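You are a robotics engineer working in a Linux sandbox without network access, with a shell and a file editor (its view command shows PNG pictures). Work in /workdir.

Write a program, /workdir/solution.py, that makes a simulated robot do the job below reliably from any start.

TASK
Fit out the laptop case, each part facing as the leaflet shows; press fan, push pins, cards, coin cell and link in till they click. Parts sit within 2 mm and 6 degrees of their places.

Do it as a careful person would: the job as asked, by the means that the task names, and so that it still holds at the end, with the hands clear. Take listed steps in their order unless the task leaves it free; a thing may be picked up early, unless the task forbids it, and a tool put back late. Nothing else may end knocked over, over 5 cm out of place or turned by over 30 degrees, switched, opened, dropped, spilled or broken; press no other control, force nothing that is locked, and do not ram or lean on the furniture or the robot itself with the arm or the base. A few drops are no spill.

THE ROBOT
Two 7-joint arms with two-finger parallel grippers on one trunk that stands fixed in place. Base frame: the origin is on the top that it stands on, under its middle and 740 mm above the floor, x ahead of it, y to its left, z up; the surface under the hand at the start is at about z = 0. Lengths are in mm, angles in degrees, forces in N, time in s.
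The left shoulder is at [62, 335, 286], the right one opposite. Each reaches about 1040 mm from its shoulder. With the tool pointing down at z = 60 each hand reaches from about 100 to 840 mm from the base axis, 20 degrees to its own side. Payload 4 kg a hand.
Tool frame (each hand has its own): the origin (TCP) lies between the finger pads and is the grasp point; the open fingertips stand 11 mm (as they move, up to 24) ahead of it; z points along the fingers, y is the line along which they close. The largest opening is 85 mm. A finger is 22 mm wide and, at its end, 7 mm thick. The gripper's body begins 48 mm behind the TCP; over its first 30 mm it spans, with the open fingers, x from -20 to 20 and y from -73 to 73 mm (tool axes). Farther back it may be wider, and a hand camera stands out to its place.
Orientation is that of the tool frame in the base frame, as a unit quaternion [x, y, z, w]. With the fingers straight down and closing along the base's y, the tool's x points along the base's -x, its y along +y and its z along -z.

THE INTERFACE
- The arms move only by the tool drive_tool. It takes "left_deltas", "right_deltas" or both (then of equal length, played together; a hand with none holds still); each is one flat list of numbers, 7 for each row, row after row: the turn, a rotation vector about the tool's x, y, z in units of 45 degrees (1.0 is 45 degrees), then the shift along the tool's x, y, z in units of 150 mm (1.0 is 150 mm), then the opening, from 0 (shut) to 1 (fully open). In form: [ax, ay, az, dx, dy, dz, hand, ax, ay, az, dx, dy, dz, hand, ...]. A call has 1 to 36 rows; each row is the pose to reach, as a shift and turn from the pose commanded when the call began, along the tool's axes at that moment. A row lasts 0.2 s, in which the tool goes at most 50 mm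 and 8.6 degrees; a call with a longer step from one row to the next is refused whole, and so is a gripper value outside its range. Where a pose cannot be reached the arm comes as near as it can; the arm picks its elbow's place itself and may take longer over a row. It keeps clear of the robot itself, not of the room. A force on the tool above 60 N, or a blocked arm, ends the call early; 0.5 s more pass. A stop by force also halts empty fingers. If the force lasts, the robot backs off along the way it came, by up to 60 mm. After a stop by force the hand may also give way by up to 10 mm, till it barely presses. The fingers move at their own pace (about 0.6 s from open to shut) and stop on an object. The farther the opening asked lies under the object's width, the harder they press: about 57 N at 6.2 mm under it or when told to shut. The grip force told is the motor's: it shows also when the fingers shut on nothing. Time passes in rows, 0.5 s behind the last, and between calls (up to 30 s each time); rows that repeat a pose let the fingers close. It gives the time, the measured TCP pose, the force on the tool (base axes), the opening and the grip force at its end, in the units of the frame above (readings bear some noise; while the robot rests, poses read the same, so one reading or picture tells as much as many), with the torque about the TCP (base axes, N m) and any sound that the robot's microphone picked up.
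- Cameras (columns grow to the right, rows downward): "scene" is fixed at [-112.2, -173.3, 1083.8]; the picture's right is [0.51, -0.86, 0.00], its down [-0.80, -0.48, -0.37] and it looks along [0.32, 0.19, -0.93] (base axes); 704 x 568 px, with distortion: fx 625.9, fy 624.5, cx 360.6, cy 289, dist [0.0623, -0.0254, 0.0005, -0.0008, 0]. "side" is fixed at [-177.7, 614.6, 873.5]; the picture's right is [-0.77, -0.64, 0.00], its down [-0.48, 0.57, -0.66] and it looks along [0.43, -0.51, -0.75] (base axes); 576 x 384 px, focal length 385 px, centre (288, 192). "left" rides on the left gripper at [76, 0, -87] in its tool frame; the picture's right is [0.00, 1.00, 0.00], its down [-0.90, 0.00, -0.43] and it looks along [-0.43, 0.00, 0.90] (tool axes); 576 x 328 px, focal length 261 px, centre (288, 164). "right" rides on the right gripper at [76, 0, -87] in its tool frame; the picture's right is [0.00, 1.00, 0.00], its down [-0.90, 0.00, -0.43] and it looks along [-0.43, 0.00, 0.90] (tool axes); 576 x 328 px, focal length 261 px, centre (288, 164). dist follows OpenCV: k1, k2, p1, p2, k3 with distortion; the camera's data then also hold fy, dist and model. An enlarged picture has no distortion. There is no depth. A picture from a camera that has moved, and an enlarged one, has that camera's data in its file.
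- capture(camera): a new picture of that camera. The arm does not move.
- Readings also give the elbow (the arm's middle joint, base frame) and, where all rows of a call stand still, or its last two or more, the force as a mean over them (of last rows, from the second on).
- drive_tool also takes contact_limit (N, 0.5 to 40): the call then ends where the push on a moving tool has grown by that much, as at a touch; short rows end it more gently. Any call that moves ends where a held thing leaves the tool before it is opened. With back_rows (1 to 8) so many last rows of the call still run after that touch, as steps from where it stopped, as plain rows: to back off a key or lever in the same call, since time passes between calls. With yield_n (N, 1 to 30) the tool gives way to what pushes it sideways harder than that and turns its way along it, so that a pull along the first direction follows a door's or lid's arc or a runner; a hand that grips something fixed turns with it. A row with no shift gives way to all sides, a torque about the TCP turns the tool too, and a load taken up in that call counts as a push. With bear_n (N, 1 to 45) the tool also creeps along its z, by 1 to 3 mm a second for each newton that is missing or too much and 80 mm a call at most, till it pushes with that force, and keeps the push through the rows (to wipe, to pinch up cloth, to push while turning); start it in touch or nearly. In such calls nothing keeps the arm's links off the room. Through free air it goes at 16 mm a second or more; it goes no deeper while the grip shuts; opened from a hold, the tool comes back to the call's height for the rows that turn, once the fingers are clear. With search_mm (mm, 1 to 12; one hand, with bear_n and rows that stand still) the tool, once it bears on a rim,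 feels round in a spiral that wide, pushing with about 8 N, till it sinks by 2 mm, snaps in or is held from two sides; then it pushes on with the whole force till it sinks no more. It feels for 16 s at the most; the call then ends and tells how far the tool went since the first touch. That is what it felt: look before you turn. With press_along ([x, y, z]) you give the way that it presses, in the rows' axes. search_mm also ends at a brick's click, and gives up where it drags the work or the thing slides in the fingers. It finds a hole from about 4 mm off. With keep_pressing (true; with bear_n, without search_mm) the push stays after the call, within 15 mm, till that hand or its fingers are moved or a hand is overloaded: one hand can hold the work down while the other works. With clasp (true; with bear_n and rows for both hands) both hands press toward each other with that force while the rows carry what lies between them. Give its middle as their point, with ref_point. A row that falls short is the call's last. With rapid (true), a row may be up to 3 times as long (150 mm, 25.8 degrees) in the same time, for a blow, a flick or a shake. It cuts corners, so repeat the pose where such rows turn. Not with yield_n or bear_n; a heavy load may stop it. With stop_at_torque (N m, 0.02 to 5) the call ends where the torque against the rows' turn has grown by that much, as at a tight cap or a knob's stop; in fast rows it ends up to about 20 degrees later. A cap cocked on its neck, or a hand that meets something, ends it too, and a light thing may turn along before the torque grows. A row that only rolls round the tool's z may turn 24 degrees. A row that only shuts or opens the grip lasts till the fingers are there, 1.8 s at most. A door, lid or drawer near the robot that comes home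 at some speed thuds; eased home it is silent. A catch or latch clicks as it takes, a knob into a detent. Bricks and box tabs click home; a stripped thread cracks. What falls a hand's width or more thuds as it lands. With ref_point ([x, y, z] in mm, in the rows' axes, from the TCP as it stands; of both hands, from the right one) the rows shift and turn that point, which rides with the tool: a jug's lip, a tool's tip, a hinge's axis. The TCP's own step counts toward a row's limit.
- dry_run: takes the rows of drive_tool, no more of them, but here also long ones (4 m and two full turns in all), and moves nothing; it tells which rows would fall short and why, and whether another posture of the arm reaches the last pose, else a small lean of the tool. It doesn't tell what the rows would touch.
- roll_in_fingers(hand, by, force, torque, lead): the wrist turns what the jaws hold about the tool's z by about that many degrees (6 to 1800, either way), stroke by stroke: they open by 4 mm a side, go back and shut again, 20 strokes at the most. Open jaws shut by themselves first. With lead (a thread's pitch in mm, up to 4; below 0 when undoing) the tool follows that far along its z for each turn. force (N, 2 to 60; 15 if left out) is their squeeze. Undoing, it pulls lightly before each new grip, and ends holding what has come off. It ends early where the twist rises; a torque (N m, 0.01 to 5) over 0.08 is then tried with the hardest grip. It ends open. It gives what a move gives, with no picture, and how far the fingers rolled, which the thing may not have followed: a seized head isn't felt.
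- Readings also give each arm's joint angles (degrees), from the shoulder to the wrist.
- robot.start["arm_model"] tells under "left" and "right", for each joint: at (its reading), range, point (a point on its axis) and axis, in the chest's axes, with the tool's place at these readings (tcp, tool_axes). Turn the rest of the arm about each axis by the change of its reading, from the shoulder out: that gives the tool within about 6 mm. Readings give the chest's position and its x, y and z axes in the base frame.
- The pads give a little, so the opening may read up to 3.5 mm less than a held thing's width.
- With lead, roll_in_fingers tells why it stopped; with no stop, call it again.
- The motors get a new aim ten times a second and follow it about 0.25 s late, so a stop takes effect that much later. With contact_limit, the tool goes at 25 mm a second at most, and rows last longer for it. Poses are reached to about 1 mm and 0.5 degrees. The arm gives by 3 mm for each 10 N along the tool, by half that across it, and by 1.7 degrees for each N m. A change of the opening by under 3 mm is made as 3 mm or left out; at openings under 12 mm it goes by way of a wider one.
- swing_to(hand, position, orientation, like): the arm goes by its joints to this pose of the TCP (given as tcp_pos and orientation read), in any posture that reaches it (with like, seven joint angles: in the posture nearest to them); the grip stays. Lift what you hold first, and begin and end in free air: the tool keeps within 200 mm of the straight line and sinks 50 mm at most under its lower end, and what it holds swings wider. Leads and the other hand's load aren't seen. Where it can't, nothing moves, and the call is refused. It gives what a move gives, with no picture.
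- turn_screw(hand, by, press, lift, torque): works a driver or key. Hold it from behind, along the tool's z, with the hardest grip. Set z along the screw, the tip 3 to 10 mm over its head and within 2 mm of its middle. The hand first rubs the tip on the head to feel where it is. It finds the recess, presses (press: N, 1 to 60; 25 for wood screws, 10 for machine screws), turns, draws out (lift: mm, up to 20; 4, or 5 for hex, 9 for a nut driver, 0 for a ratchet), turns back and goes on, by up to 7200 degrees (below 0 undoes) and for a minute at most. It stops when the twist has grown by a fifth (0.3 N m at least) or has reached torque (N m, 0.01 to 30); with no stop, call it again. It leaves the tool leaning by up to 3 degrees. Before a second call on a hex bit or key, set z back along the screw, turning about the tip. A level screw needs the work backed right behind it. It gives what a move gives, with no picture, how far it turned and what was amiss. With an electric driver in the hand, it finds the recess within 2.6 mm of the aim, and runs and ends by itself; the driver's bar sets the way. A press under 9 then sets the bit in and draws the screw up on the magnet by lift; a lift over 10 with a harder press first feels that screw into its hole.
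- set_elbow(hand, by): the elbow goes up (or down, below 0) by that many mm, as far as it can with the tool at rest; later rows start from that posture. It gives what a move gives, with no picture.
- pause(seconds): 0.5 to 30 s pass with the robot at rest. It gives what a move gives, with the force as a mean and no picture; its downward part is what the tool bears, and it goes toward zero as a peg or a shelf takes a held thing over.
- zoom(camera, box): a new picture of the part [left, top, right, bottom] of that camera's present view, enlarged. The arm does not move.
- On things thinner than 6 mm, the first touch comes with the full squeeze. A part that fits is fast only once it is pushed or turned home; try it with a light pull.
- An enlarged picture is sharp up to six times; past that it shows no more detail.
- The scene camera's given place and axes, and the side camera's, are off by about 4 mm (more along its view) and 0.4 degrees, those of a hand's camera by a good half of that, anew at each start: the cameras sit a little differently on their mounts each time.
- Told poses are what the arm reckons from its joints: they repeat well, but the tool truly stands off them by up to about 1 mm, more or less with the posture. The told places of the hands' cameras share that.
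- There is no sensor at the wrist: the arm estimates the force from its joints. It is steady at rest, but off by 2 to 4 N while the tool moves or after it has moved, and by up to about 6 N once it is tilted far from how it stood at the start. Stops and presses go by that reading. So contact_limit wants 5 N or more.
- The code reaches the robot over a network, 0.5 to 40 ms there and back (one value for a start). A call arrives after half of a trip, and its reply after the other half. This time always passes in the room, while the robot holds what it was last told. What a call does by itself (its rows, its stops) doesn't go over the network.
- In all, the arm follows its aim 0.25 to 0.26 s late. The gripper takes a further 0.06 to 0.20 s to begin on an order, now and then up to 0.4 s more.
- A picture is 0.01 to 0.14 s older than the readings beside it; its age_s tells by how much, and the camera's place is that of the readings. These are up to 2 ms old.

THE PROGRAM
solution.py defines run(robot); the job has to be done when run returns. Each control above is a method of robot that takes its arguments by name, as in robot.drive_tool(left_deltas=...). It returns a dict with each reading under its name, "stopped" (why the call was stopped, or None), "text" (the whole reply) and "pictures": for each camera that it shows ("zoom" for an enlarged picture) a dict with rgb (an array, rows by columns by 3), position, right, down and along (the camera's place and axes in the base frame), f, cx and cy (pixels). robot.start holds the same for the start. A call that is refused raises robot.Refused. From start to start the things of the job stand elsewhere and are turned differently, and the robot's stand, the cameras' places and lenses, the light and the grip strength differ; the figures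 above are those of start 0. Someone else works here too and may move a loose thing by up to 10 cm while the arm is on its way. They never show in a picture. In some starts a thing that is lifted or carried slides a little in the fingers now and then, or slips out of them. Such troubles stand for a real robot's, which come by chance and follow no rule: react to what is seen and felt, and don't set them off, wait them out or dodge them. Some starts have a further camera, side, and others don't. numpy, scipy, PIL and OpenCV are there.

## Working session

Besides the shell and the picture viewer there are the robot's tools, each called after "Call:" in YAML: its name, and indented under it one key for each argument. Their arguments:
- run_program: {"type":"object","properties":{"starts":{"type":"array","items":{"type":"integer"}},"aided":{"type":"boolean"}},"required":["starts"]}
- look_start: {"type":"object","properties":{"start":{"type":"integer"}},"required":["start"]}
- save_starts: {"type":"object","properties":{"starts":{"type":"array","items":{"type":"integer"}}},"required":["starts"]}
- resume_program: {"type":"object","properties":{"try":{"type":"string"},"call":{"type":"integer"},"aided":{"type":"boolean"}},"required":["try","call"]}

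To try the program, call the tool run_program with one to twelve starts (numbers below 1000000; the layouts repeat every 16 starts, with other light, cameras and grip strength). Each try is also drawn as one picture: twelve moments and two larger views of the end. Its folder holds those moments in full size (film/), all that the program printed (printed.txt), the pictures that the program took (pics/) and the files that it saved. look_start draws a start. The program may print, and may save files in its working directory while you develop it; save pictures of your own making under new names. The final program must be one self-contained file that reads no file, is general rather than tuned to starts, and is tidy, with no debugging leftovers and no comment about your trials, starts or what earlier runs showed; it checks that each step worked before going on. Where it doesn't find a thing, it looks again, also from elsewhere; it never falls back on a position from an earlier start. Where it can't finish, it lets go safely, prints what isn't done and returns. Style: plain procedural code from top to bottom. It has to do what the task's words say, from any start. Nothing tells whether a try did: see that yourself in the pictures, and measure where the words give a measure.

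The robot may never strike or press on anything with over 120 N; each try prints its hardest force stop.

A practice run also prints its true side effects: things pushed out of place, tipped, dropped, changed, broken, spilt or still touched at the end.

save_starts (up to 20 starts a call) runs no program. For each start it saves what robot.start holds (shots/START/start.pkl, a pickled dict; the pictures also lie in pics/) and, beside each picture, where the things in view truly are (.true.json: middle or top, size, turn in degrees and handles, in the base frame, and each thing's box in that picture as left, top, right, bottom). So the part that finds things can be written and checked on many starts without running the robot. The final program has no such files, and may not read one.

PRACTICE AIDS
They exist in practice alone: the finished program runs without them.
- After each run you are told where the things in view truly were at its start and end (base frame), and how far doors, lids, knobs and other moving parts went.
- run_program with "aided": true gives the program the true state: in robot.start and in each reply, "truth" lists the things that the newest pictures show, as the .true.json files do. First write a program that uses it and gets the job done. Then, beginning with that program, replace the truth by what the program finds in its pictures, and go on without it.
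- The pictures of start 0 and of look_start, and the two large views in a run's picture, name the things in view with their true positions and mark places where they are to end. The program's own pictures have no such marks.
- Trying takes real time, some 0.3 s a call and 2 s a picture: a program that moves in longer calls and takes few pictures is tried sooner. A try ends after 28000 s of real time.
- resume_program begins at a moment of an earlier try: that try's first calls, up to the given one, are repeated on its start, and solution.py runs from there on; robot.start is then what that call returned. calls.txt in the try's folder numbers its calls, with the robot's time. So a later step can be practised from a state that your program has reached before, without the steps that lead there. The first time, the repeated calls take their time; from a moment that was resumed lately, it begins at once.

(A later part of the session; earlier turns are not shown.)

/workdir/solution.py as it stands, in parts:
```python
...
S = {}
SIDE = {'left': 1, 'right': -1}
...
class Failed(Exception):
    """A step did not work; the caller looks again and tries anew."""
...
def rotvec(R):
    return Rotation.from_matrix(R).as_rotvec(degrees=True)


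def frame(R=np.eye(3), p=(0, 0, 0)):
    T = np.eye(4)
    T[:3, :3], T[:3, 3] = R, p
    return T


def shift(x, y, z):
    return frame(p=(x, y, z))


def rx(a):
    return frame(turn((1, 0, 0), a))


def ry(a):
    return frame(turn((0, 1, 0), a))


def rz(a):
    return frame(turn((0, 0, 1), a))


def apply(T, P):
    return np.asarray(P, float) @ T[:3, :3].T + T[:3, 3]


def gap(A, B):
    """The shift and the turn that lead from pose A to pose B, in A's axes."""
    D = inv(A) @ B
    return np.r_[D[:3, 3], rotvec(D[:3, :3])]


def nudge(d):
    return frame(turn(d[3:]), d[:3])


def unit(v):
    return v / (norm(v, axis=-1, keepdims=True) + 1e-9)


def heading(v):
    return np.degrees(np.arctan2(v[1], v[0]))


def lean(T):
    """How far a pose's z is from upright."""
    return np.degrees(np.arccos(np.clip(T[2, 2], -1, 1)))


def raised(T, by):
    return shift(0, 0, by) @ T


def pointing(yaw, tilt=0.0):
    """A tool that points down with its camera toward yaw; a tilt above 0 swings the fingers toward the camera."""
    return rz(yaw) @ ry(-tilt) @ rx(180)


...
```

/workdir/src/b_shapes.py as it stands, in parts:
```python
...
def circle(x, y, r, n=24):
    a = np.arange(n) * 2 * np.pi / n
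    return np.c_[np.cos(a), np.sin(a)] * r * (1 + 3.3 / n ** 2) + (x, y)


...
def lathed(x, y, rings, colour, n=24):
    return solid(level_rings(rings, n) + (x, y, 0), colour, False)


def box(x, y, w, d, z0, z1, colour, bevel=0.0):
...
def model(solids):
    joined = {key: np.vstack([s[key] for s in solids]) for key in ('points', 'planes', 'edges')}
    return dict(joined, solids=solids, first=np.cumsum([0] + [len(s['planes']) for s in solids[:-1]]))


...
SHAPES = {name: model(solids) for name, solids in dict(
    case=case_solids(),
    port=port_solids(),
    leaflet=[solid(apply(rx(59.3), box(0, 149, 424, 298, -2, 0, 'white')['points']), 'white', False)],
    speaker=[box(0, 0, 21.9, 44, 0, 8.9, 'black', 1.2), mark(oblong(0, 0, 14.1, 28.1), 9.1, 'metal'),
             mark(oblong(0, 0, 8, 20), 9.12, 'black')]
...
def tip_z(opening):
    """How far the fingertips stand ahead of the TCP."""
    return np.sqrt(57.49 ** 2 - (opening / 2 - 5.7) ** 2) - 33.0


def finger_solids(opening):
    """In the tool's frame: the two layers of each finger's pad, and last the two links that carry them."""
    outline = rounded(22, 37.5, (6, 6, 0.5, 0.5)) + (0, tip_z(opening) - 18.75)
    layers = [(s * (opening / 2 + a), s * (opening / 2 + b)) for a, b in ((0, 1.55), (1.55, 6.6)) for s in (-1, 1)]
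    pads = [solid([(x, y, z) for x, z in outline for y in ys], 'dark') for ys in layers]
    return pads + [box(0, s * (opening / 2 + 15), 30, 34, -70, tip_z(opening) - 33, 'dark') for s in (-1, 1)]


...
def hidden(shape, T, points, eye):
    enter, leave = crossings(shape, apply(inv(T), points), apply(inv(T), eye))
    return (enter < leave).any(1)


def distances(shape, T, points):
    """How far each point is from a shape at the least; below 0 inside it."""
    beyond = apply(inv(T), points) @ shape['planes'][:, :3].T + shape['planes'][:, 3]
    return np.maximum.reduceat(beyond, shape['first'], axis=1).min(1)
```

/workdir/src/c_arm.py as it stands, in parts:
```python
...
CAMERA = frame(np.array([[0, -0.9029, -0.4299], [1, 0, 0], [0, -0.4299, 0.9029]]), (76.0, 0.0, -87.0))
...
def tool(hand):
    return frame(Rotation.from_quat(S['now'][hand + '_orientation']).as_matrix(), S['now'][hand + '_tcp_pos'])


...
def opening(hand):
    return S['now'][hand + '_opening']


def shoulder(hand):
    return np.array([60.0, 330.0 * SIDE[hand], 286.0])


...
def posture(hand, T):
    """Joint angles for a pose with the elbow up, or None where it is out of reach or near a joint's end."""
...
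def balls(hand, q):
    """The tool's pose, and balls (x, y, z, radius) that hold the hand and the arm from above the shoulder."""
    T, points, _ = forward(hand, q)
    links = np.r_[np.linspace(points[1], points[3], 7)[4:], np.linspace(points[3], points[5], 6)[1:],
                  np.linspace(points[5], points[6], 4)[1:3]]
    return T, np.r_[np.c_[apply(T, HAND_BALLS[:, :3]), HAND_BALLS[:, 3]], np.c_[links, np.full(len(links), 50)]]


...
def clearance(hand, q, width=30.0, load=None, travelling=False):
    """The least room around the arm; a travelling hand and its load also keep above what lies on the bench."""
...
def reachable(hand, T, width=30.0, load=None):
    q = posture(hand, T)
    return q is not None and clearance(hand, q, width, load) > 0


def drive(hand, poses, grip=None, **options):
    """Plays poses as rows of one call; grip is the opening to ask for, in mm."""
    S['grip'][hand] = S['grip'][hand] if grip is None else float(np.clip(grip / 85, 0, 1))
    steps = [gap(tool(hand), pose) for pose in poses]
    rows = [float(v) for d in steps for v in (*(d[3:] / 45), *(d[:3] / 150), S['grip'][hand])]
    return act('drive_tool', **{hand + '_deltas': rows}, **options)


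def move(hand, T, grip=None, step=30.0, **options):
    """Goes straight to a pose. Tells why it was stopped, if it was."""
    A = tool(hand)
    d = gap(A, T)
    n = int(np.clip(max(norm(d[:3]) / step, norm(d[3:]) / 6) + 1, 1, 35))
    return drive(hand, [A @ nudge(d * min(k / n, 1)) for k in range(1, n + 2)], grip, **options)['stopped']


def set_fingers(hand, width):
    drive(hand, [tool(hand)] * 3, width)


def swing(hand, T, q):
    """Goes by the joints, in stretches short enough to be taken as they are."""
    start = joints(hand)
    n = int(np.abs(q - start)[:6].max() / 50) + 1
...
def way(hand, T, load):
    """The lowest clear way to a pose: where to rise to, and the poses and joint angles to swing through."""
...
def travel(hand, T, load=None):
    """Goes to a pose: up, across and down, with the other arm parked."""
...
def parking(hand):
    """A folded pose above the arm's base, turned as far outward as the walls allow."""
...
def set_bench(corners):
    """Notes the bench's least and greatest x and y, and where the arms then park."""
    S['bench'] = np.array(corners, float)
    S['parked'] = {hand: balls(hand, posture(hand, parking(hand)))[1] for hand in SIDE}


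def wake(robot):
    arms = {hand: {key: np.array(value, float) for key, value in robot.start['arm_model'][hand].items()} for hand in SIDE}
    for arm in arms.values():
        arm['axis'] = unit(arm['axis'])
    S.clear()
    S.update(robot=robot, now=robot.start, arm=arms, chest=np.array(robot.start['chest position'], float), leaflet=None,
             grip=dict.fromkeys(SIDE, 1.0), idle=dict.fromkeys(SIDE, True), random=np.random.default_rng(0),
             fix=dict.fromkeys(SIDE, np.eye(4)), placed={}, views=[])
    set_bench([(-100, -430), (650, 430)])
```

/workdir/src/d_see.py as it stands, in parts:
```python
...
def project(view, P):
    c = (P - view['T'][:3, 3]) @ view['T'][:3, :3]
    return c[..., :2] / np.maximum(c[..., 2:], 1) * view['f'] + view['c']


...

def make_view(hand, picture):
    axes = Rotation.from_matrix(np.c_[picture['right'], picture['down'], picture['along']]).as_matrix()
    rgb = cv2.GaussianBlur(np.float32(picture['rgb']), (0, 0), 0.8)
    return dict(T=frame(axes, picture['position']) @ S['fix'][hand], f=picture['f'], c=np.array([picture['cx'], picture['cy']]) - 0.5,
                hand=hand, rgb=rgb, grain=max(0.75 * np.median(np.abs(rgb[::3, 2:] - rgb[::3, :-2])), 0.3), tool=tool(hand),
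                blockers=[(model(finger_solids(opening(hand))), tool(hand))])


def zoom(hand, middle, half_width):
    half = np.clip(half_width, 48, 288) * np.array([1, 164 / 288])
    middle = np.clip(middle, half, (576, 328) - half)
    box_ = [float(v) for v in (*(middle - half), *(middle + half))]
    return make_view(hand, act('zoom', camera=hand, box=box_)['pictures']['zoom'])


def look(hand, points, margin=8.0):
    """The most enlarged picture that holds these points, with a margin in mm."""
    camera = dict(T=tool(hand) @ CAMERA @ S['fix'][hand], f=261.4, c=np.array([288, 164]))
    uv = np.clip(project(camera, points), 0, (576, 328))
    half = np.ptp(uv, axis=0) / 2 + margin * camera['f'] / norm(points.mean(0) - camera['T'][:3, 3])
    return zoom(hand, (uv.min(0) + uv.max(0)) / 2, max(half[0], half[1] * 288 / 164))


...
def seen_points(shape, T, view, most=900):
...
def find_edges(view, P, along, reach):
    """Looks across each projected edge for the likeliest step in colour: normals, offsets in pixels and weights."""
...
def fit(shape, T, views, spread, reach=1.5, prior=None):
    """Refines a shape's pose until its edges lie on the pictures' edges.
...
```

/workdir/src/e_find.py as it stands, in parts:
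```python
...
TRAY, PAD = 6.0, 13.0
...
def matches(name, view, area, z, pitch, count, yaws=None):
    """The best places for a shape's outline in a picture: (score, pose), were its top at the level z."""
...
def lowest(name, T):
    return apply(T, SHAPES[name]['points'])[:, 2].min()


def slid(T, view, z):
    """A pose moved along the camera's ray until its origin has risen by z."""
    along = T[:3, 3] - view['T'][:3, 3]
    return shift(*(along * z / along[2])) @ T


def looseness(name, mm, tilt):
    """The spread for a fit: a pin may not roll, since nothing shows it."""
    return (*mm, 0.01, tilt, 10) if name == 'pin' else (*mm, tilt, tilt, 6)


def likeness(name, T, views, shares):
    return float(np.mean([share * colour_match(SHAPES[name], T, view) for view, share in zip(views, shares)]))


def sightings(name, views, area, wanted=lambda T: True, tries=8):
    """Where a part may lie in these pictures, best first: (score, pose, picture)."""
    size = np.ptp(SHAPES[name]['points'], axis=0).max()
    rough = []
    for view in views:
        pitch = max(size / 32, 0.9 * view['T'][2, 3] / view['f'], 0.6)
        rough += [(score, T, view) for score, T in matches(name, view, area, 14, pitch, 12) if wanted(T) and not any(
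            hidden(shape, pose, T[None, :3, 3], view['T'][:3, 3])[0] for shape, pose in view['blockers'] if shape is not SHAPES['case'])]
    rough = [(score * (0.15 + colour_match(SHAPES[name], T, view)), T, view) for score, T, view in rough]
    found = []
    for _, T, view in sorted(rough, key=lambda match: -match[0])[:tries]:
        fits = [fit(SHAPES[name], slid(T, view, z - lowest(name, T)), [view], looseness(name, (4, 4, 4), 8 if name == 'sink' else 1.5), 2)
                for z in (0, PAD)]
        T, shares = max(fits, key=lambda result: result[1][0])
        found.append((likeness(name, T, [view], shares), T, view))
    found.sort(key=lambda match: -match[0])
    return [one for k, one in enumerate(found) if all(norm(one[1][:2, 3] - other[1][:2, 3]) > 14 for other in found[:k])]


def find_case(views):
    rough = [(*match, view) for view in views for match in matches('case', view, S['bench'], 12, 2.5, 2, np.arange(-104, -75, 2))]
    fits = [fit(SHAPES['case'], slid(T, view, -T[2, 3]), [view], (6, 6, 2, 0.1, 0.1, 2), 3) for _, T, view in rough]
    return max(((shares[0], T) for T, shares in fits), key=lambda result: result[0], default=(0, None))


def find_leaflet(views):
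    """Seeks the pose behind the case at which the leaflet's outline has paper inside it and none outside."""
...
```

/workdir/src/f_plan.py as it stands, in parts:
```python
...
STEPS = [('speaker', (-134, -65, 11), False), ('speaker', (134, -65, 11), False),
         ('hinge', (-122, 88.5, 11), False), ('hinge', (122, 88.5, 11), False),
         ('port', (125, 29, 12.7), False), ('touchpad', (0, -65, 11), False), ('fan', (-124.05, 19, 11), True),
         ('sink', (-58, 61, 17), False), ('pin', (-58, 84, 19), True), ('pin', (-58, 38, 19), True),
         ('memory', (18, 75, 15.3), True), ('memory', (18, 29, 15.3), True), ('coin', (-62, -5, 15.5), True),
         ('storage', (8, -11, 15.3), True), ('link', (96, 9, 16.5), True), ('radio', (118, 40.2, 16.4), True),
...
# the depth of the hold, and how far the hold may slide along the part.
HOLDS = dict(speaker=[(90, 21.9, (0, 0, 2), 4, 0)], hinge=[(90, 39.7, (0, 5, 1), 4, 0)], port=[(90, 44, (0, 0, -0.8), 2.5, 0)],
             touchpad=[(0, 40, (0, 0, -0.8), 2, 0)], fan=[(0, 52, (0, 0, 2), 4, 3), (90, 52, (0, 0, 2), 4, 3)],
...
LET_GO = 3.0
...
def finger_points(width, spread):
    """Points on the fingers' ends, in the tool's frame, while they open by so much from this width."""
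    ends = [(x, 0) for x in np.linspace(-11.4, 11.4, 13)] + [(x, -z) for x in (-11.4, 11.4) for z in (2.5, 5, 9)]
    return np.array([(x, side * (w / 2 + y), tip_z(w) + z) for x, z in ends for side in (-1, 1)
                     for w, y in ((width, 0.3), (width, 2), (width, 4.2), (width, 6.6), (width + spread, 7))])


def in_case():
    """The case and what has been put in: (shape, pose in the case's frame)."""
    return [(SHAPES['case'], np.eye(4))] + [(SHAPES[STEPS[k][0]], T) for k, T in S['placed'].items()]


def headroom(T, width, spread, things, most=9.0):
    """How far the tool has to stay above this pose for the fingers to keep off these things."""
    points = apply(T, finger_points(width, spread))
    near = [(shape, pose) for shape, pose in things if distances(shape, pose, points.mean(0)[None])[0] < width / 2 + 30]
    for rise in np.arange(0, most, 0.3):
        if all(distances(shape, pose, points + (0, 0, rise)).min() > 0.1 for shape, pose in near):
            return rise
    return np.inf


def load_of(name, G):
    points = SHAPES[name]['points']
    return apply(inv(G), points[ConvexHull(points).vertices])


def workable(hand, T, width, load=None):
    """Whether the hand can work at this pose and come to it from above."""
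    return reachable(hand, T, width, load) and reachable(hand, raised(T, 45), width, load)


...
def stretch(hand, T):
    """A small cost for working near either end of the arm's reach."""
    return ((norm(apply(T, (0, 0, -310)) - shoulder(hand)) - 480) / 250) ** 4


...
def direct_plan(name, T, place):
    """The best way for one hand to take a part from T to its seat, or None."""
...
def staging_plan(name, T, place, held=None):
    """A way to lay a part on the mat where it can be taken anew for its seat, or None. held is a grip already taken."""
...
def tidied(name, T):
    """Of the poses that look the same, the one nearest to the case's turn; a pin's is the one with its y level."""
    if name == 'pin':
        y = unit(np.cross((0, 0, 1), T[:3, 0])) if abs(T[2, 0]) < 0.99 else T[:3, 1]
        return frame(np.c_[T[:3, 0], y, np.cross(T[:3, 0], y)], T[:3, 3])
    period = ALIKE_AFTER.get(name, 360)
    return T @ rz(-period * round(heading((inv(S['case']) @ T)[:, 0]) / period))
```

```bash
cd /workdir; python3 - <<'E'
s=open('src/c_arm.py').read()
s=s.replace('''    """Goes straight to a pose. Tells why it was stopped, if it was."""
    A = tool(hand)
    d = gap(A, T)
''','''    """Goes straight to a pose, without the turn if that is too small to be made. Tells why it was stopped, if it was."""
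    A = tool(hand)
    d = gap(A, T)
    d[3:] *= norm(d[3:]) > 0.5
''')
s=s.replace('''    steps = [gap(tool(hand), pose) for pose in poses]''','''    steps = [gap(tool(hand), pose).round(4) for pose in poses]''')
s=s.replace('''    S['parked'] = {hand: balls(hand, posture(hand, parking(hand)))[1] for hand in SIDE}
''','''    S['parked'] = {hand: balls(hand, posture(hand, parking(hand)))[1] for hand in SIDE}
    S['idle'] = {hand: norm(gap(tool(hand), parking(hand))) < 10 for hand in SIDE}
''')
s=s.replace("grip=dict.fromkeys(SIDE, 1.0), idle=dict.fromkeys(SIDE, True), random","grip=dict.fromkeys(SIDE, 1.0), random")
s=s.replace("placed={}, views=[])","white={}, case=None, placed={}, things=[], views=[])")
s=s.replace('''def set_fingers(hand, width):
    drive(hand, [tool(hand)] * 3, width)
''','''def set_fingers(hand, width):
    drive(hand, [tool(hand)] * 4, width)


def holding(hand):
    return S['now'][hand + '_gripper_force'] > 4 and opening(hand) > 3
''')
open('src/c_arm.py','w').write(s)
s=open('src/d_see.py').read()
s=s.replace("blockers=[(model(finger_solids(opening(hand))), tool(hand))])","blockers=[(model(finger_solids(opening(hand))), tool(hand))] + scenery())")
s=s.replace("def make_view(",'''def in_case():
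    """The case and what has been put in: (shape, pose in the case's frame)."""
    return [(SHAPES['case'], np.eye(4))] + [(SHAPES[STEPS[k][0]], T) for k, T in S['placed'].items()]


def scenery():
    """What is known to stand about and may hide things: (shape, pose)."""
    leaflet = [] if S['leaflet'] is None else [(SHAPES['leaflet'], S['leaflet'])]
    return leaflet + ([] if S['case'] is None else [(shape, S['case'] @ T) for shape, T in in_case()])


def make_view(''')
open('src/d_see.py','w').write(s)
s=open('src/f_plan.py').read()
a=s.index("def in_case"); b=s.index("def headroom"); s=s[:a]+s[b:]
open('src/f_plan.py','w').write(s)
s=open('src/e_find.py').read()
s=s.replace("pitch = max(size / 32,","pitch = max(min(size / 32, 3),")
s=s.replace('''if wanted(T) and not any(
            hidden(shape, pose, T[None, :3, 3], view['T'][:3, 3])[0] for shape, pose in view['blockers'] if shape is not SHAPES['case'])]''','''if wanted(T) and not any(
            hidden(shape, pose, raised(T, 3)[None, :3, 3], view['T'][:3, 3])[0]
            for shape, pose in ((SHAPES['leaflet'], S['leaflet']), (SHAPES['stand'], np.eye(4)), view['blockers'][0]))]''')
s=s.replace("(6, 6, 2, 0.1, 0.1, 2)","(6, 6, 0.05, 0.01, 0.01, 2)")
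open('src/e_find.py','w').write(s)
s=open('src/b_shapes.py').read()
s=s.replace("    speaker=[","""    stand=[lathed(0, 0, ((44, 0), (44, 70)), 'dark', 12), box(-25, 0, 190, 54, 70, 95, 'dark')]
    + [lathed(55, y, ((44, 0), (44, 280)), 'white', 12) for y in (-330, 330)],
    speaker=[""")
open('src/b_shapes.py','w').write(s)
E
cat > src/g_look.py <<'E'


# ---------------------------------------------------------------- looking about

def vantage(point, height, jitter=0.0):
    """A hand and a pose from which its camera sees a point from above, clear of the fingers."""
    hands = sorted(SIDE, key=lambda hand: norm(point[:2] - shoulder(hand)[:2]))
    offsets = np.vstack([(0, 0)] + [circle(0, 0, height * r, 8) for r in (0.14, 0.28, 0.44)]) + S['random'].normal(0, jitter, 2)
    for offset in offsets:
        eye = np.array([*(point[:2] + offset), height])
        z = unit(point - eye)
        for hand in hands:
            for yaw in (0, 180, 90, -90):
                x = unit(np.cross(z, apply(rz(yaw), (1, 0, 0))))
                T = frame(np.c_[x, np.cross(z, x), z], eye) @ rx(-13) @ inv(CAMERA)
                q = posture(hand, T)
                if q is not None and clearance(hand, q, 85, None, True) > 10:
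                    return hand, T
    raise Failed('there is nowhere to look from')


def overview(hand, T):
    travel(hand, T)
    if opening(hand) < 80:
        set_fingers(hand, 85)
    return zoom(hand, (288, 100), 165)


def calibrate(hand):
    """Finds how the camera truly sits on the hand, from how it sees its own fingers."""
    S['fix'][hand], errors, tips = np.eye(4), [], shift(0, 0, 12)
    for width in (30, 50, 40, 20, 45, 35):
        set_fingers(hand, width)
        pads = model(finger_solids(opening(hand))[:4])
        pads['edges'] = pads['edges'][pads['edges'][:, [2, 5]].max(1) > tip_z(opening(hand)) - 30]
        view = dict(look(hand, apply(tool(hand), pads['points']), 4), blockers=[])
        fits = [fit(pads, tool(hand) @ shift(*start), [view], (3, 3, 4, 0.3, 0.3, 0.4), 2.5, tool(hand))
                for start in ((0, 0, 0), (2, 0, -3), (-2, 0, 3))]
        T, shares = max(fits, key=lambda result: result[1][0])
        errors += [gap(tool(hand) @ tips, T @ tips)] * int(shares[0] > 0.75)
        if len(errors) == 3:
            break
    if not errors:
        raise Failed(f'the {hand} camera does not show its fingers')
    S['fix'][hand] = inv(CAMERA) @ tips @ inv(nudge(np.median(errors, axis=0))) @ inv(tips) @ CAMERA
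    set_fingers(hand, 85)


def survey(jitter=0.0):
    """Takes pictures of the whole bench from above."""
    low, high = S['bench']
    places = [vantage(np.array([*(low + (high - low) * (u, v)), 0]), 500, jitter) for v in (0.81, 0.5, 0.19) for u in (0.2, 0.5, 0.8)]
    S['views'] = [overview(hand, T) for hand, T in sorted(places, key=lambda place: place[0])]


def set_up():
    """Parks both arms, checks the cameras and finds the case, the bench around it and the leaflet."""
    for hand in SIDE:
        move(hand, raised(tool(hand), max(400 - tool(hand)[2, 3], 0)))
    for hand in sorted(SIDE, key=lambda hand: -SIDE[hand] * tool(hand)[1, 3]):
        swing(hand, parking(hand), posture(hand, parking(hand)))
    set_bench(S['bench'])
    pixels = {}
    for y in (150, -150):
        hand, T = vantage(np.array([290.0, y, 0]), 600)
        travel(hand, T)
        calibrate(hand)
        S['views'].append(zoom(hand, (288, 164), 288))
        pixels = S['views'][-1]['rgb'][:200].reshape(-1, 3)
        S['white'][hand] = np.median(pixels[pixels.min(1) > np.percentile(pixels.min(1), 88)], axis=0)
    share, S['case'] = find_case(S['views'])
    if share < 0.6:
        survey()
        share, S['case'] = find_case(S['views'])
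    if share < 0.6:
        raise Failed('the case was not found')
    set_bench(S['case'][:2, 3] + np.array([(-390, -650), (410, 650)]))
    S['leaflet'] = find_leaflet(S['views'])[1]
    survey()
    S['leaflet'] = find_leaflet(S['views'])[1]
    for name in sorted({step[0] for step in STEPS}, key=lambda name: -np.ptp(SHAPES[name]['points'], axis=0).max()):
        seek(name, S['views'], S['bench'], False)


def missing(name):
    return sum(step[0] == name and k not in S['placed'] for k, step in enumerate(STEPS))


def unclaimed(name, T, case_too):
    """Whether a pose is clear of the parts that are known already, and of the case unless that is searched too."""
    if not case_too and (np.abs(apply(inv(S['case']), T[:3, 3])[:2]) < (174, 120)).all():
        return False
    if any(STEPS[k][0] == name and norm((S['case'] @ U)[:2, 3] - T[:2, 3]) < 8 for k, U in S['placed'].items()):
        return False
    return all(distances(SHAPES[thing['name']], thing['T'], np.array([[*T[:2, 3], thing['T'][2, 3] + 1]]))[0] > 3 for thing in S['things'])


def seek(name, views, area, case_too):
    """Notes the likeliest places of the parts of this name that are still unknown."""
    wanted = missing(name) - sum(thing['name'] == name for thing in S['things']) + 3 * (name == 'pin')
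    for score, T, view in sightings(name, views, area, lambda T: unclaimed(name, T, case_too), 14)[:max(wanted, 0)]:
        if score > 0.4:
            S['things'].append(dict(name=name, T=tidied(name, T), score=score, view=view, seen_from=None))


def forget(thing):
    S['things'] = [other for other in S['things'] if other is not thing]


def seek_around(name, point):
    """Looks for a part within a hand's length of a point."""
    view = overview(*vantage(np.array([*point[:2], 0]), 360, 15))
    seek(name, [view], (point[:2] - 220, point[:2] + 220), True)


def two_views(hand, pose, points, width):
    """Two close pictures of these points from well apart, with the tool turned as in this pose."""
    ahead = rz(heading(pose[:, 0]))
    offsets = [(-65, 0, 75), (-30, 55, 75), (-30, -55, 75), (-45, 0, 95), (30, 0, 100), (0, 40, 90), (0, -40, 90), (0, 0, 120)]
    last = raised(pose, 45)
    firsts = [shift(*apply(ahead, offset)) @ pose for offset in offsets]
    first = next((T for T in firsts if reachable(hand, T, width)), None)
    if first is None:
        raise Failed('there is no second view')
    travel(hand, first)
    set_fingers(hand, min(width + 30, 85))
    views = [look(hand, points, 22)]
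    if move(hand, last):
        raise Failed('stopped while looking')
    return views + [look(hand, points, 22)]


def locate(name, T, seen_in, views):
    """Fits a part that lies about at T to two close pictures: (likeness, pose)."""
    shape = SHAPES[name]
    outline = apply(T, shape['points'])[:, :2]
    area = outline.min(0) - 20, outline.max(0) + 20
    pitch = np.clip(np.ptp(shape['points'], axis=0).max() / 45, 0.45, 2.5)
    guesses = [(T, seen_in)] + [(U, views[1]) for _, U in matches(name, views[1], area, 12, pitch, 2)[:3 if name == 'pin' else 1]]
    best = (0.0, T)
    for slants in ([(0, 0)], [(0, 6), (0, -6), (0, 13), (0, -13), (9, 0), (-9, 0), (17, 0), (-17, 0)]):
        for guess, view in guesses:
            for roll, pitch in slants:
                for z in (None, 0, TRAY, PAD, 19):
                    start = guess @ rx(roll) @ ry(pitch)
                    start = start if z is None else slid(start, view, z - lowest(name, start))
                    U, shares = fit(shape, start, views, looseness(name, (4, 4, 4), 6), 1.8)
                    best = max(best, (likeness(name, U, views, shares), U), key=lambda result: result[0])
                    if best[0] > 0.8 and name != 'pin':
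                        return best
        if best[0] > 0.65 or best[0] < 0.25 or name == 'pin':
            break
    return best


def examine(thing, hand, pose, width):
    """Looks closely at a part, from above the pose at which it is to be taken."""
    name = thing['name']
    views = two_views(hand, pose, apply(thing['T'], SHAPES[name]['points']), width)
    score, T = locate(name, thing['T'], thing['view'], views)
    if score < 0.5:
        forget(thing)
        seek_around(name, thing['T'][:3, 3])
        return
    T = tidied(name, fit(SHAPES[name], T, views, looseness(name, (3, 3, 3), 6), 0.6)[0])
    if name == 'pin' and abs(T[2, 0]) < 0.2:
        T = shift(*T[:3, 3]) @ rz(heading(T[:, 0]))
    elif name != 'pin' and lean(T) < 2.5 - 1.5 * (name == 'sink'):
        T = shift(*T[:3, 3]) @ rz(heading(T[:, 0]))
    thing.update(T=T, score=1 + score, view=views[1], seen_from=(hand, pose))
E
cat > src/h_job.py <<'E'


# ---------------------------------------------------------------- handling the parts

HOVER = 12.0


def plan_for(thing, place):
    name, T = thing['name'], thing['T']
    return direct_plan(name, T, place) or staging_plan(name, T, place)


def choose(name, place):
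    """Finds a part of this name and looks at it until there is a plan that has been seen from close by."""
    for _ in range(10):
        things = sorted((thing for thing in S['things'] if thing['name'] == name), key=lambda thing: -thing['score'])
        things = things[:1] if things and things[0]['seen_from'] else things[:missing(name)]
        if not things:
            survey(40)
            seek(name, S['views'], S['bench'], True)
            continue
        plans = [(plan, thing) for thing in things for plan in [direct_plan(name, thing['T'], place)] if plan]
        plan, thing = min(plans, key=lambda pair: pair[0]['cost']) if plans else (staging_plan(name, things[0]['T'], place), things[0])
        if plan is None:
            forget(thing)
            continue
        pose = thing['T'] @ plan['grip']
        if thing['seen_from'] and thing['seen_from'][0] == plan['hand']:
            d = gap(thing['seen_from'][1], pose)
            if norm(d[:3]) < 25 and norm(d[3:]) < 25:
                return thing, plan
        examine(thing, plan['hand'], pose, plan['width'])
    raise Failed(f'no {name} was found within reach')


def lower(hand, T):
    """Goes down to a pose unless something is touched first. Tells by how much it fell short."""
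    for _ in range(3):
        stopped = move(hand, T, step=2.5, contact_limit=7)
        if not stopped or S['now'][hand + '_contact_force'][2] > 4:
            break
    return tool(hand)[2, 3] - T[2, 3]


def pick(thing, plan):
    """Takes a part up. Gives the tool's pose in the part's frame."""
    hand, width, pose = plan['hand'], plan['width'], thing['T'] @ plan['grip']
    thing['seen_from'] = None
    if move(hand, raised(pose, 16), width + 8):
        raise Failed('stopped above the part')
    if lower(hand, pose) > 1.5:
        raise Failed('the fingers met something')
    set_fingers(hand, width - 2)
    if not holding(hand) or abs(opening(hand) - width + 1) > 2:
        set_fingers(hand, width + 8)
        raise Failed('the grip did not take')
    G = inv(thing['T']) @ tool(hand)
    G[:3, 3] -= G[:3, 1] * ((G[:3, 3] - plan['grip'][:3, 3]) @ G[:3, 1])
    G[:3, :3] = plan['grip'][:3, :3]
    forget(thing)
    move(hand, raised(tool(hand), 20), step=8)
    return G


def in_hand(hand, name, G, view):
    """The tool's pose in the held part's frame, as the picture shows it."""
    across = np.abs(G[:3, 1]) > 0.7
    spread = (*np.where(across, 0.25, (1.5, 1.5, 0.5)), *np.where(across, 2.5, 0.7))
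    expected, best = tool(hand) @ inv(G), (0.0, None)
    slides = [(0, 0, 0)] + [(x, z, a) for a in (0, 8, -8) for z in (0, 3) for x in (0, 4, -4, 8, -8)]
    for x, z, a in slides:
        start = tool(hand) @ shift(x, 0, z + 20) @ ry(a) @ shift(0, 0, -20) @ inv(G)
        T, shares = fit(SHAPES[name], start, [view], spread, 1.5)
        best = max(best, (shares[0], T), key=lambda result: result[0])
        if best[0] > 0.7:
            break
    if best[0] < 0.4:
        raise Failed('the part does not show in the hand')
    return inv(best[1]) @ tool(hand)


def case_in(views):
    """Where the case stands as these pictures have it."""
    T, shares = fit(SHAPES['case'], S['case'], views, (2, 2, 0.7, 0.1, 0.1, 0.3), 2)
    return T


def set_in(k, plan, G):
    """Carries the held part to its seat, lines it up by the picture and lets it in."""
    name, hand, width, seat = STEPS[k][0], plan['hand'], plan['width'], plan['seat']
    shape = SHAPES[name]
    travel(hand, raised(S['case'] @ seat @ G, HOVER), load_of(name, G))
    for _ in range(4):
        if not holding(hand):
            raise Failed('the part slipped out')
        view = look(hand, np.r_[apply(tool(hand) @ inv(G), shape['points']), apply(S['case'] @ seat, shape['points'])], 25)
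        G = in_hand(hand, name, G, dict(view, blockers=view['blockers'][:1]))
        view['blockers'].append((shape, tool(hand) @ inv(G)))
        goal = case_in([view]) @ seat @ G
        d = gap(tool(hand), raised(goal, HOVER))
        if norm(d[:3]) < 2 and norm(d[3:]) < 1.5:
            break
        move(hand, raised(goal, HOVER))
    move(hand, raised(goal, HOVER - 3))
    goal = shift(*(goal @ inv(G))[:3, 3]) @ frame((tool(hand) @ inv(G))[:3, :3]) @ G
    drop = headroom(seat @ G, width, LET_GO, in_case())
    short = lower(hand, raised(goal, drop + 0.2))
    set_fingers(hand, width + LET_GO)
    move(hand, raised(tool(hand), 14), step=5)


def lay_down(name, plan, G):
    hand, width = plan['hand'], plan['width']
    T = plan['rest'] @ G
    T = raised(T, max(0.3 - apply(T, finger_points(width, LET_GO))[:, 2].min(), 0.3))
    travel(hand, raised(T, 20), load_of(name, G))
    lower(hand, T)
    set_fingers(hand, width + 8)
    move(hand, raised(tool(hand), 25), step=8)
    S['things'].append(dict(name=name, T=plan['rest'], score=1, view=dict(T=tool(hand) @ CAMERA), seen_from=None))


def home(k):
    name, place, _ = STEPS[k]
    return shift(*place) @ ry(-90 * (name == 'pin'))


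def press_pose(k):
    """A hand and a pose with its shut fingertips on the part's top."""
    name, place, _ = STEPS[k]
    top = apply(home(k), SHAPES[name]['points'])[:, 2].max()
    found = []
    for hand in SIDE:
        for yaw in range(0, 360, 90):
            T = S['case'] @ shift(*place[:2], top) @ pointing(yaw) @ shift(0, 0, -tip_z(0))
            if workable(hand, T, 0):
                found.append((stretch(hand, T) + S['idle'][hand] + norm(gap(tool(hand), T)[3:]) / 300, hand, T))
    if not found:
        raise Failed('no hand reaches the part to press it')
    return min(found, key=lambda way: way[0])[1:]


def check(k, hand, pose):
    name = STEPS[k][0]
    shape = SHAPES[name]
    views = two_views(hand, pose, apply(S['case'] @ home(k), shape['points']), 30)
    T, shares = fit(shape, S['case'] @ home(k), views, looseness(name, (2, 2, 2), 4), 1.5)
    for view in views:
        view['blockers'].append((shape, T))
    case = case_in(views)
    return gap(case @ home(k), T), shares


def press(k, hand, T):
    move(hand, raised(T, 14), 0)
    set_fingers(hand, 0)
    lower(hand, T)
    for force in (15, 25, 35, 45):
        text = drive(hand, [tool(hand)] * 8, bear_n=force)['text']
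        if 'click' in text:
            break
    move(hand, raised(T, 14), step=5)


def fit_part(k):
    name, place, pressed = STEPS[k]
    while True:
        thing, plan = choose(name, place)
        G = pick(thing, plan)
        if 'seat' in plan:
            break
        lay_down(name, plan, G)
    set_in(k, plan, G)
    hand, T = press_pose(k)
    check(k, hand, T)
    if pressed:
        press(k, hand, T)
        check(k, hand, T)
    S['placed'][k] = home(k)
E
cat > dev/tail.py <<'E'


import pickle, traceback, time
np.set_printoptions(precision=2, suppress=True, linewidth=200)
LOG = []
def say(*a):
    print(f"[{S['now'].get('clock',0):.0f}]", *[np.round(x, 2) if isinstance(x, (float, np.floating, np.ndarray)) else x for x in a])
def pose6(T): return np.r_[T[:3, 3], rotvec(T[:3, :3])]
def wrap(name, after):
    f = globals()[name]
    def g(*a, **k):
        try: r = f(*a, **k)
        except Failed as e:
            say(name, 'FAILED', e); raise
        after(r, *a, **k); return r
    globals()[name] = g
NP = [0]
def overlay(tag, view, items):
    im = np.clip(view['rgb'], 0, 255).astype(np.uint8).copy()
    for shape, T in items:
        p, a = seen_points(shape, T, view, 2500)
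        if len(p) == 0: continue
        P = apply(T, p); n, off, w = find_edges(view, P, a @ T[:3, :3].T, 1.5)
        for (u, v), f, ww in zip(project(view, P), off, w):
            im[int(round(v)), int(round(u))] = (0, 255, 0) if abs(f) < 1.2 and ww > .25 else (255, 0, 255)
    NP[0] += 1; cv2.putText(im, f'{NP[0]} {tag}', (4, 16), 0, .5, (255, 255, 0), 1)
    cv2.imwrite(f'o{NP[0]:03d}_{tag}.png', im[..., ::-1])
def slim(v): return dict({k: x for k, x in v.items() if k not in ('rgb', 'blockers')}, rgb=np.float16(v['rgb']),
                         blockers=[(next((n for n in SHAPES if SHAPES[n] is s), 'fingers'), T) for s, T in v['blockers']], opening=opening(v['hand']))
def keep(tag, views, **k): LOG.append(dict(tag=tag, views=[slim(v) for v in views], n=NP[0], white=dict(S['white']), **k))
def _locate(r, name, T, seen, views):
    say('locate', name, r[0], pose6(r[1]), 'moved', gap(T, r[1])[:3])
    for v in views: overlay('loc_' + name, v, [(SHAPES[name], r[1])])
    keep('locate', views, name=name, T=T, r=r, seen=seen['T'])
wrap('locate', _locate)
def _inhand(r, hand, name, G, view):
    T = tool(hand) @ inv(r)
    say('inhand', name, gap(tool(hand) @ inv(G), T), fit(SHAPES[name], T, [view], [1e-3] * 6, .3)[1]); overlay('hand_' + name, view, [(SHAPES[name], T)])
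    keep('inhand', [view], name=name, G=G, r=r)
wrap('in_hand', _inhand)
def _case(r, views):
    say('case', gap(S['case'], r), fit(SHAPES['case'], r, views, [1e-3] * 6, .3)[1]); overlay('case', views[-1], [(SHAPES['case'], r), views[-1]['blockers'][-1]])
    keep('case', views, r=r, case=S['case'])
wrap('case_in', _case)
wrap('lower', lambda r, hand, T: say('lower short', r, 'lat', (tool(hand) - T)[:2, 3], 'F', S['now'][hand + '_contact_force'], bool(S['now']['stopped'])))
wrap('choose', lambda r, name, place: say('PLAN', name, r[1]['hand'], 'tilt', 180 - lean(r[0]['T'] @ r[1]['grip']), 'cost', r[1]['cost'], 'stage' if 'rest' in r[1] else ''))
wrap('pick', lambda r, thing, plan: say('picked', opening(plan['hand']), S['now'][plan['hand'] + '_gripper_force']))
wrap('check', lambda r, *a: say('CHECK', *r))
wrap('calibrate', lambda r, hand: say('fix', hand, pose6(S['fix'][hand])))
wrap('seek', lambda r, name, *a: say('seek', name, *[f"{t['score']:.2f}({t['T'][0,3]:.0f},{t['T'][1,3]:.0f},{t['T'][2,3]:.0f})" for t in S['things'] if t['name'] == name]))
def _act(r, name, **a):
    extra = [l for l in r['text'].split('\n') if not l.startswith(('clock', 'left', 'right', 'chest')) and l.strip()]
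    if name != 'zoom' and (extra and not a.get('contact_limit') or 'bear_n' in a or 'sound' in r['text'] or 'click' in r['text']):
        h = 'left' if 'left_deltas' in a else 'right'
        say(name, a.get('bear_n', ''), tool(h)[:3, 3], r[h + '_contact_force'], ' | '.join(extra)[:300])
wrap('act', _act)
def finish():
    pickle.dump(LOG, open('log.pkl', 'wb'))
E
cat > dev/r1.py <<'E'
def run(robot):
    wake(robot)
    try:
        set_up(); say('case', pose6(S['case']), 'leaflet', gap(S['case'], S['leaflet']), S['white'])
        for k in range(len(STEPS)):
            say('======', k, STEPS[k][0])
            try: fit_part(k)
            except Failed as e:
                say('step failed', e)
                for h in SIDE:
                    if not S['idle'][h]: move(h, raised(tool(h), 30))
                    if holding(h): raise
    except Exception: traceback.print_exc(file=__import__('sys').stdout)
    finish()
E
cat src/*.py dev/tail.py dev/r1.py > solution.py; python3 -c "import solution"
```

```text
(no output)
```

Call:
run_program:
  starts: [13]
  aided: true

```text
start 13: the program ran to its end; ended at 919 s after 557 calls; force stops 1, the hardest at 60 N; side effects: none; picture: runs/013_start13/film.png
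truly, at the start (base frame, mm): blue touchpad board middle [440.0, -468.0, 15.0], turned -90.0 degrees; long battery pack middle [337.0, 125.0, 16.0], turned -95.0 degrees; laptop speaker middle [150.0, 235.0, 18.0], turned -95.0 degrees; lid hinge middle [164.0, 83.0, 18.0], turned -95.0 degrees; laptop speaker middle [145.0, 179.0, 18.0], turned -95.0 degrees; lid hinge middle [110.0, 88.0, 18.0], turned -95.0 degrees; copper heat sink middle [253.0, 177.0, 16.0], turned -95.0 degrees; green port board middle [417.0, -602.0, 17.0], turned -90.0 degrees; cooling fan middle [242.0, 57.0, 18.0], turned -95.0 degrees; push pin middle [121.0, -580.0, 6.0], turned -86.0 degrees; push pin middle [439.0, -713.0, 6.0], turned -7.0 degrees; green memory module middle [371.0, -460.0, 15.0], turned -90.0 degrees; green memory module middle [307.0, -460.0, 15.0], turned 90.0 degrees; red storage card middle [245.0, -466.0, 15.0], turned -90.0 degrees; coin cell middle [321.0, -616.0, 15.0], turned -90.0 degrees; radio card middle [321.0, -554.0, 15.0], turned -90.0 degrees
truly, at the end (base frame, mm): blue touchpad board middle [219.0, -200.0, 13.0], turned -90.0 degrees; long battery pack middle [219.0, -206.0, 18.0], turned -90.0 degrees; laptop speaker middle [150.0, 235.0, 18.0], turned -95.0 degrees; lid hinge middle [377.0, -79.0, 16.0], turned -89.0 degrees; laptop speaker middle [219.0, -66.0, 16.0], turned -90.0 degrees; lid hinge middle [377.0, -322.0, 16.0], turned -90.0 degrees; copper heat sink middle [289.0, -14.0, 20.0], turned 95.0 degrees; green port board middle [313.0, -326.0, 17.0], turned -89.0 degrees; cooling fan middle [303.0, -76.0, 16.0], turned -90.0 degrees; push pin middle [265.0, -115.0, 19.0], turned 114.0 degrees; push pin middle [364.0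, -169.0, 20.0], turned 8.0 degrees; green memory module middle [359.0, -218.0, 17.0], turned -90.0 degrees; green memory module middle [327.0, -385.0, 7.0], turned 172.0 degrees; red storage card middle [273.0, -208.0, 17.0], turned -90.0 degrees; coin cell middle [321.0, -618.0, 15.0], turned -91.0 degrees; radio card middle [321.0, -551.0, 15.0], turned -88.0 degrees
 0.3] stops so far: 1, the hardest at 60 N
[884] ====== 16 battery
[886] swing_to  [ 187.5 -630.3  272.9] [0.5, 1.4, 2.1] stops so far: 1, the hardest at 60 N
[888] swing_to  [  59.9 -519.6  456.7] [1.8, 1.5, 0.6] stops so far: 1, the hardest at 60 N
[891] swing_to  [  60.1 -519.8  456.4] [1.8, 1.4, 0.6] stops so far: 1, the hardest at 60 N
[894] swing_to  [  60.1 -519.8  456.3] [1.7, 1.5, 0.6] stops so far: 1, the hardest at 60 N
[895] drive_tool  [346.8 197.5 105.6] [0.6, -0.8, 0.2] stops so far: 1, the hardest at 60 N
[896] drive_tool  [339.7 132.4  75.9] [1.7, 0.0, -0.2] stops so far: 1, the hardest at 60 N
[896] locate battery 0.96 [337.8  131.65  11.02  -0.5    0.86 -95.21] moved [ 1.12 -1.83  1.5 ]
[896] PLAN battery left tilt 0.0 cost 0.09 
[898] drive_tool  [337.7 132.2  48.7] [1.8, -0.4, 0.7] stops so far: 1, the hardest at 60 N
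[900] lower short 0.19 lat [ 0.3  -0.05] F [1.6, -0.5, 0.1] False
[902] drive_tool  [338. 131.  33.] [1.7, -0.7, 0.1] stops so far: 1, the hardest at 60 N
[903] drive_tool  [337.9 131.3  52.8] [1.5, -0.5, -1.1] stops so far: 1, the hardest at 60 N
[903] picked 54.0 17.5
[904] drive_tool  [338.  131.4  65.1] [1.1, -0.3, -1.5] stops so far: 1, the hardest at 60 N
[907] swing_to  [  60.1 -519.8  456.4] [1.6, 1.4, 0.6] stops so far: 1, the hardest at 60 N
[908] drive_tool  [ 220.6 -200.5   48.4] [0.9, -1.0, -1.2] stops so far: 1, the hardest at 60 N
[908] inhand battery [ 0.78  0.19  0.71 -0.54 -0.24 -0.05] [0.93]
[908] case [-0.87 -0.23 -1.38  0.24  0.1   0.28] [0.77]
[909] drive_tool  [ 219.5 -199.9   45.9] [1.5, -0.7, -1.4] stops so far: 1, the hardest at 60 N
[909] inhand battery [ 0.25  0.19  0.17 -0.16  0.1  -0.02] [0.95]
[909] case [-0.8  -0.07 -1.3   0.26  0.09  0.24] [0.78]
[910] drive_tool  [ 219.8 -200.4   42.6] [1.7, -0.8, -0.8] stops so far: 1, the hardest at 60 N
[912] lower short 1.63 lat [0.19 0.35] F [1.4, 0.3, 1.7] False
[913] drive_tool  [ 219.2 -199.7   34.4] [0.8, -0.6, 1.1] stops so far: 1, the hardest at 60 N
[915] drive_tool  [ 219.  -199.1   48. ] [1.4, -0.3, -0.5] stops so far: 1, the hardest at 60 N
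[916] swing_to  [  60.1 -519.8  456.3] [1.8, 1.3, 0.7] stops so far: 1, the hardest at 60 N
[917] drive_tool  [ 220.7 -135.5  120. ] [0.6, -0.8, -0.8] stops so far: 1, the hardest at 60 N
[919] drive_tool  [ 220.  -200.3   89.2] [-0.9, 0.6, -0.6] stops so far: 1, the hardest at 60 N
[919] case [-1.07 -0.4  -1.75  0.34 -0.01  0.05] [0.65 0.64]
[919] CHECK [ 0.24 -0.08  1.98 -1.37  0.46 -0.07] [0.95 0.92]
```

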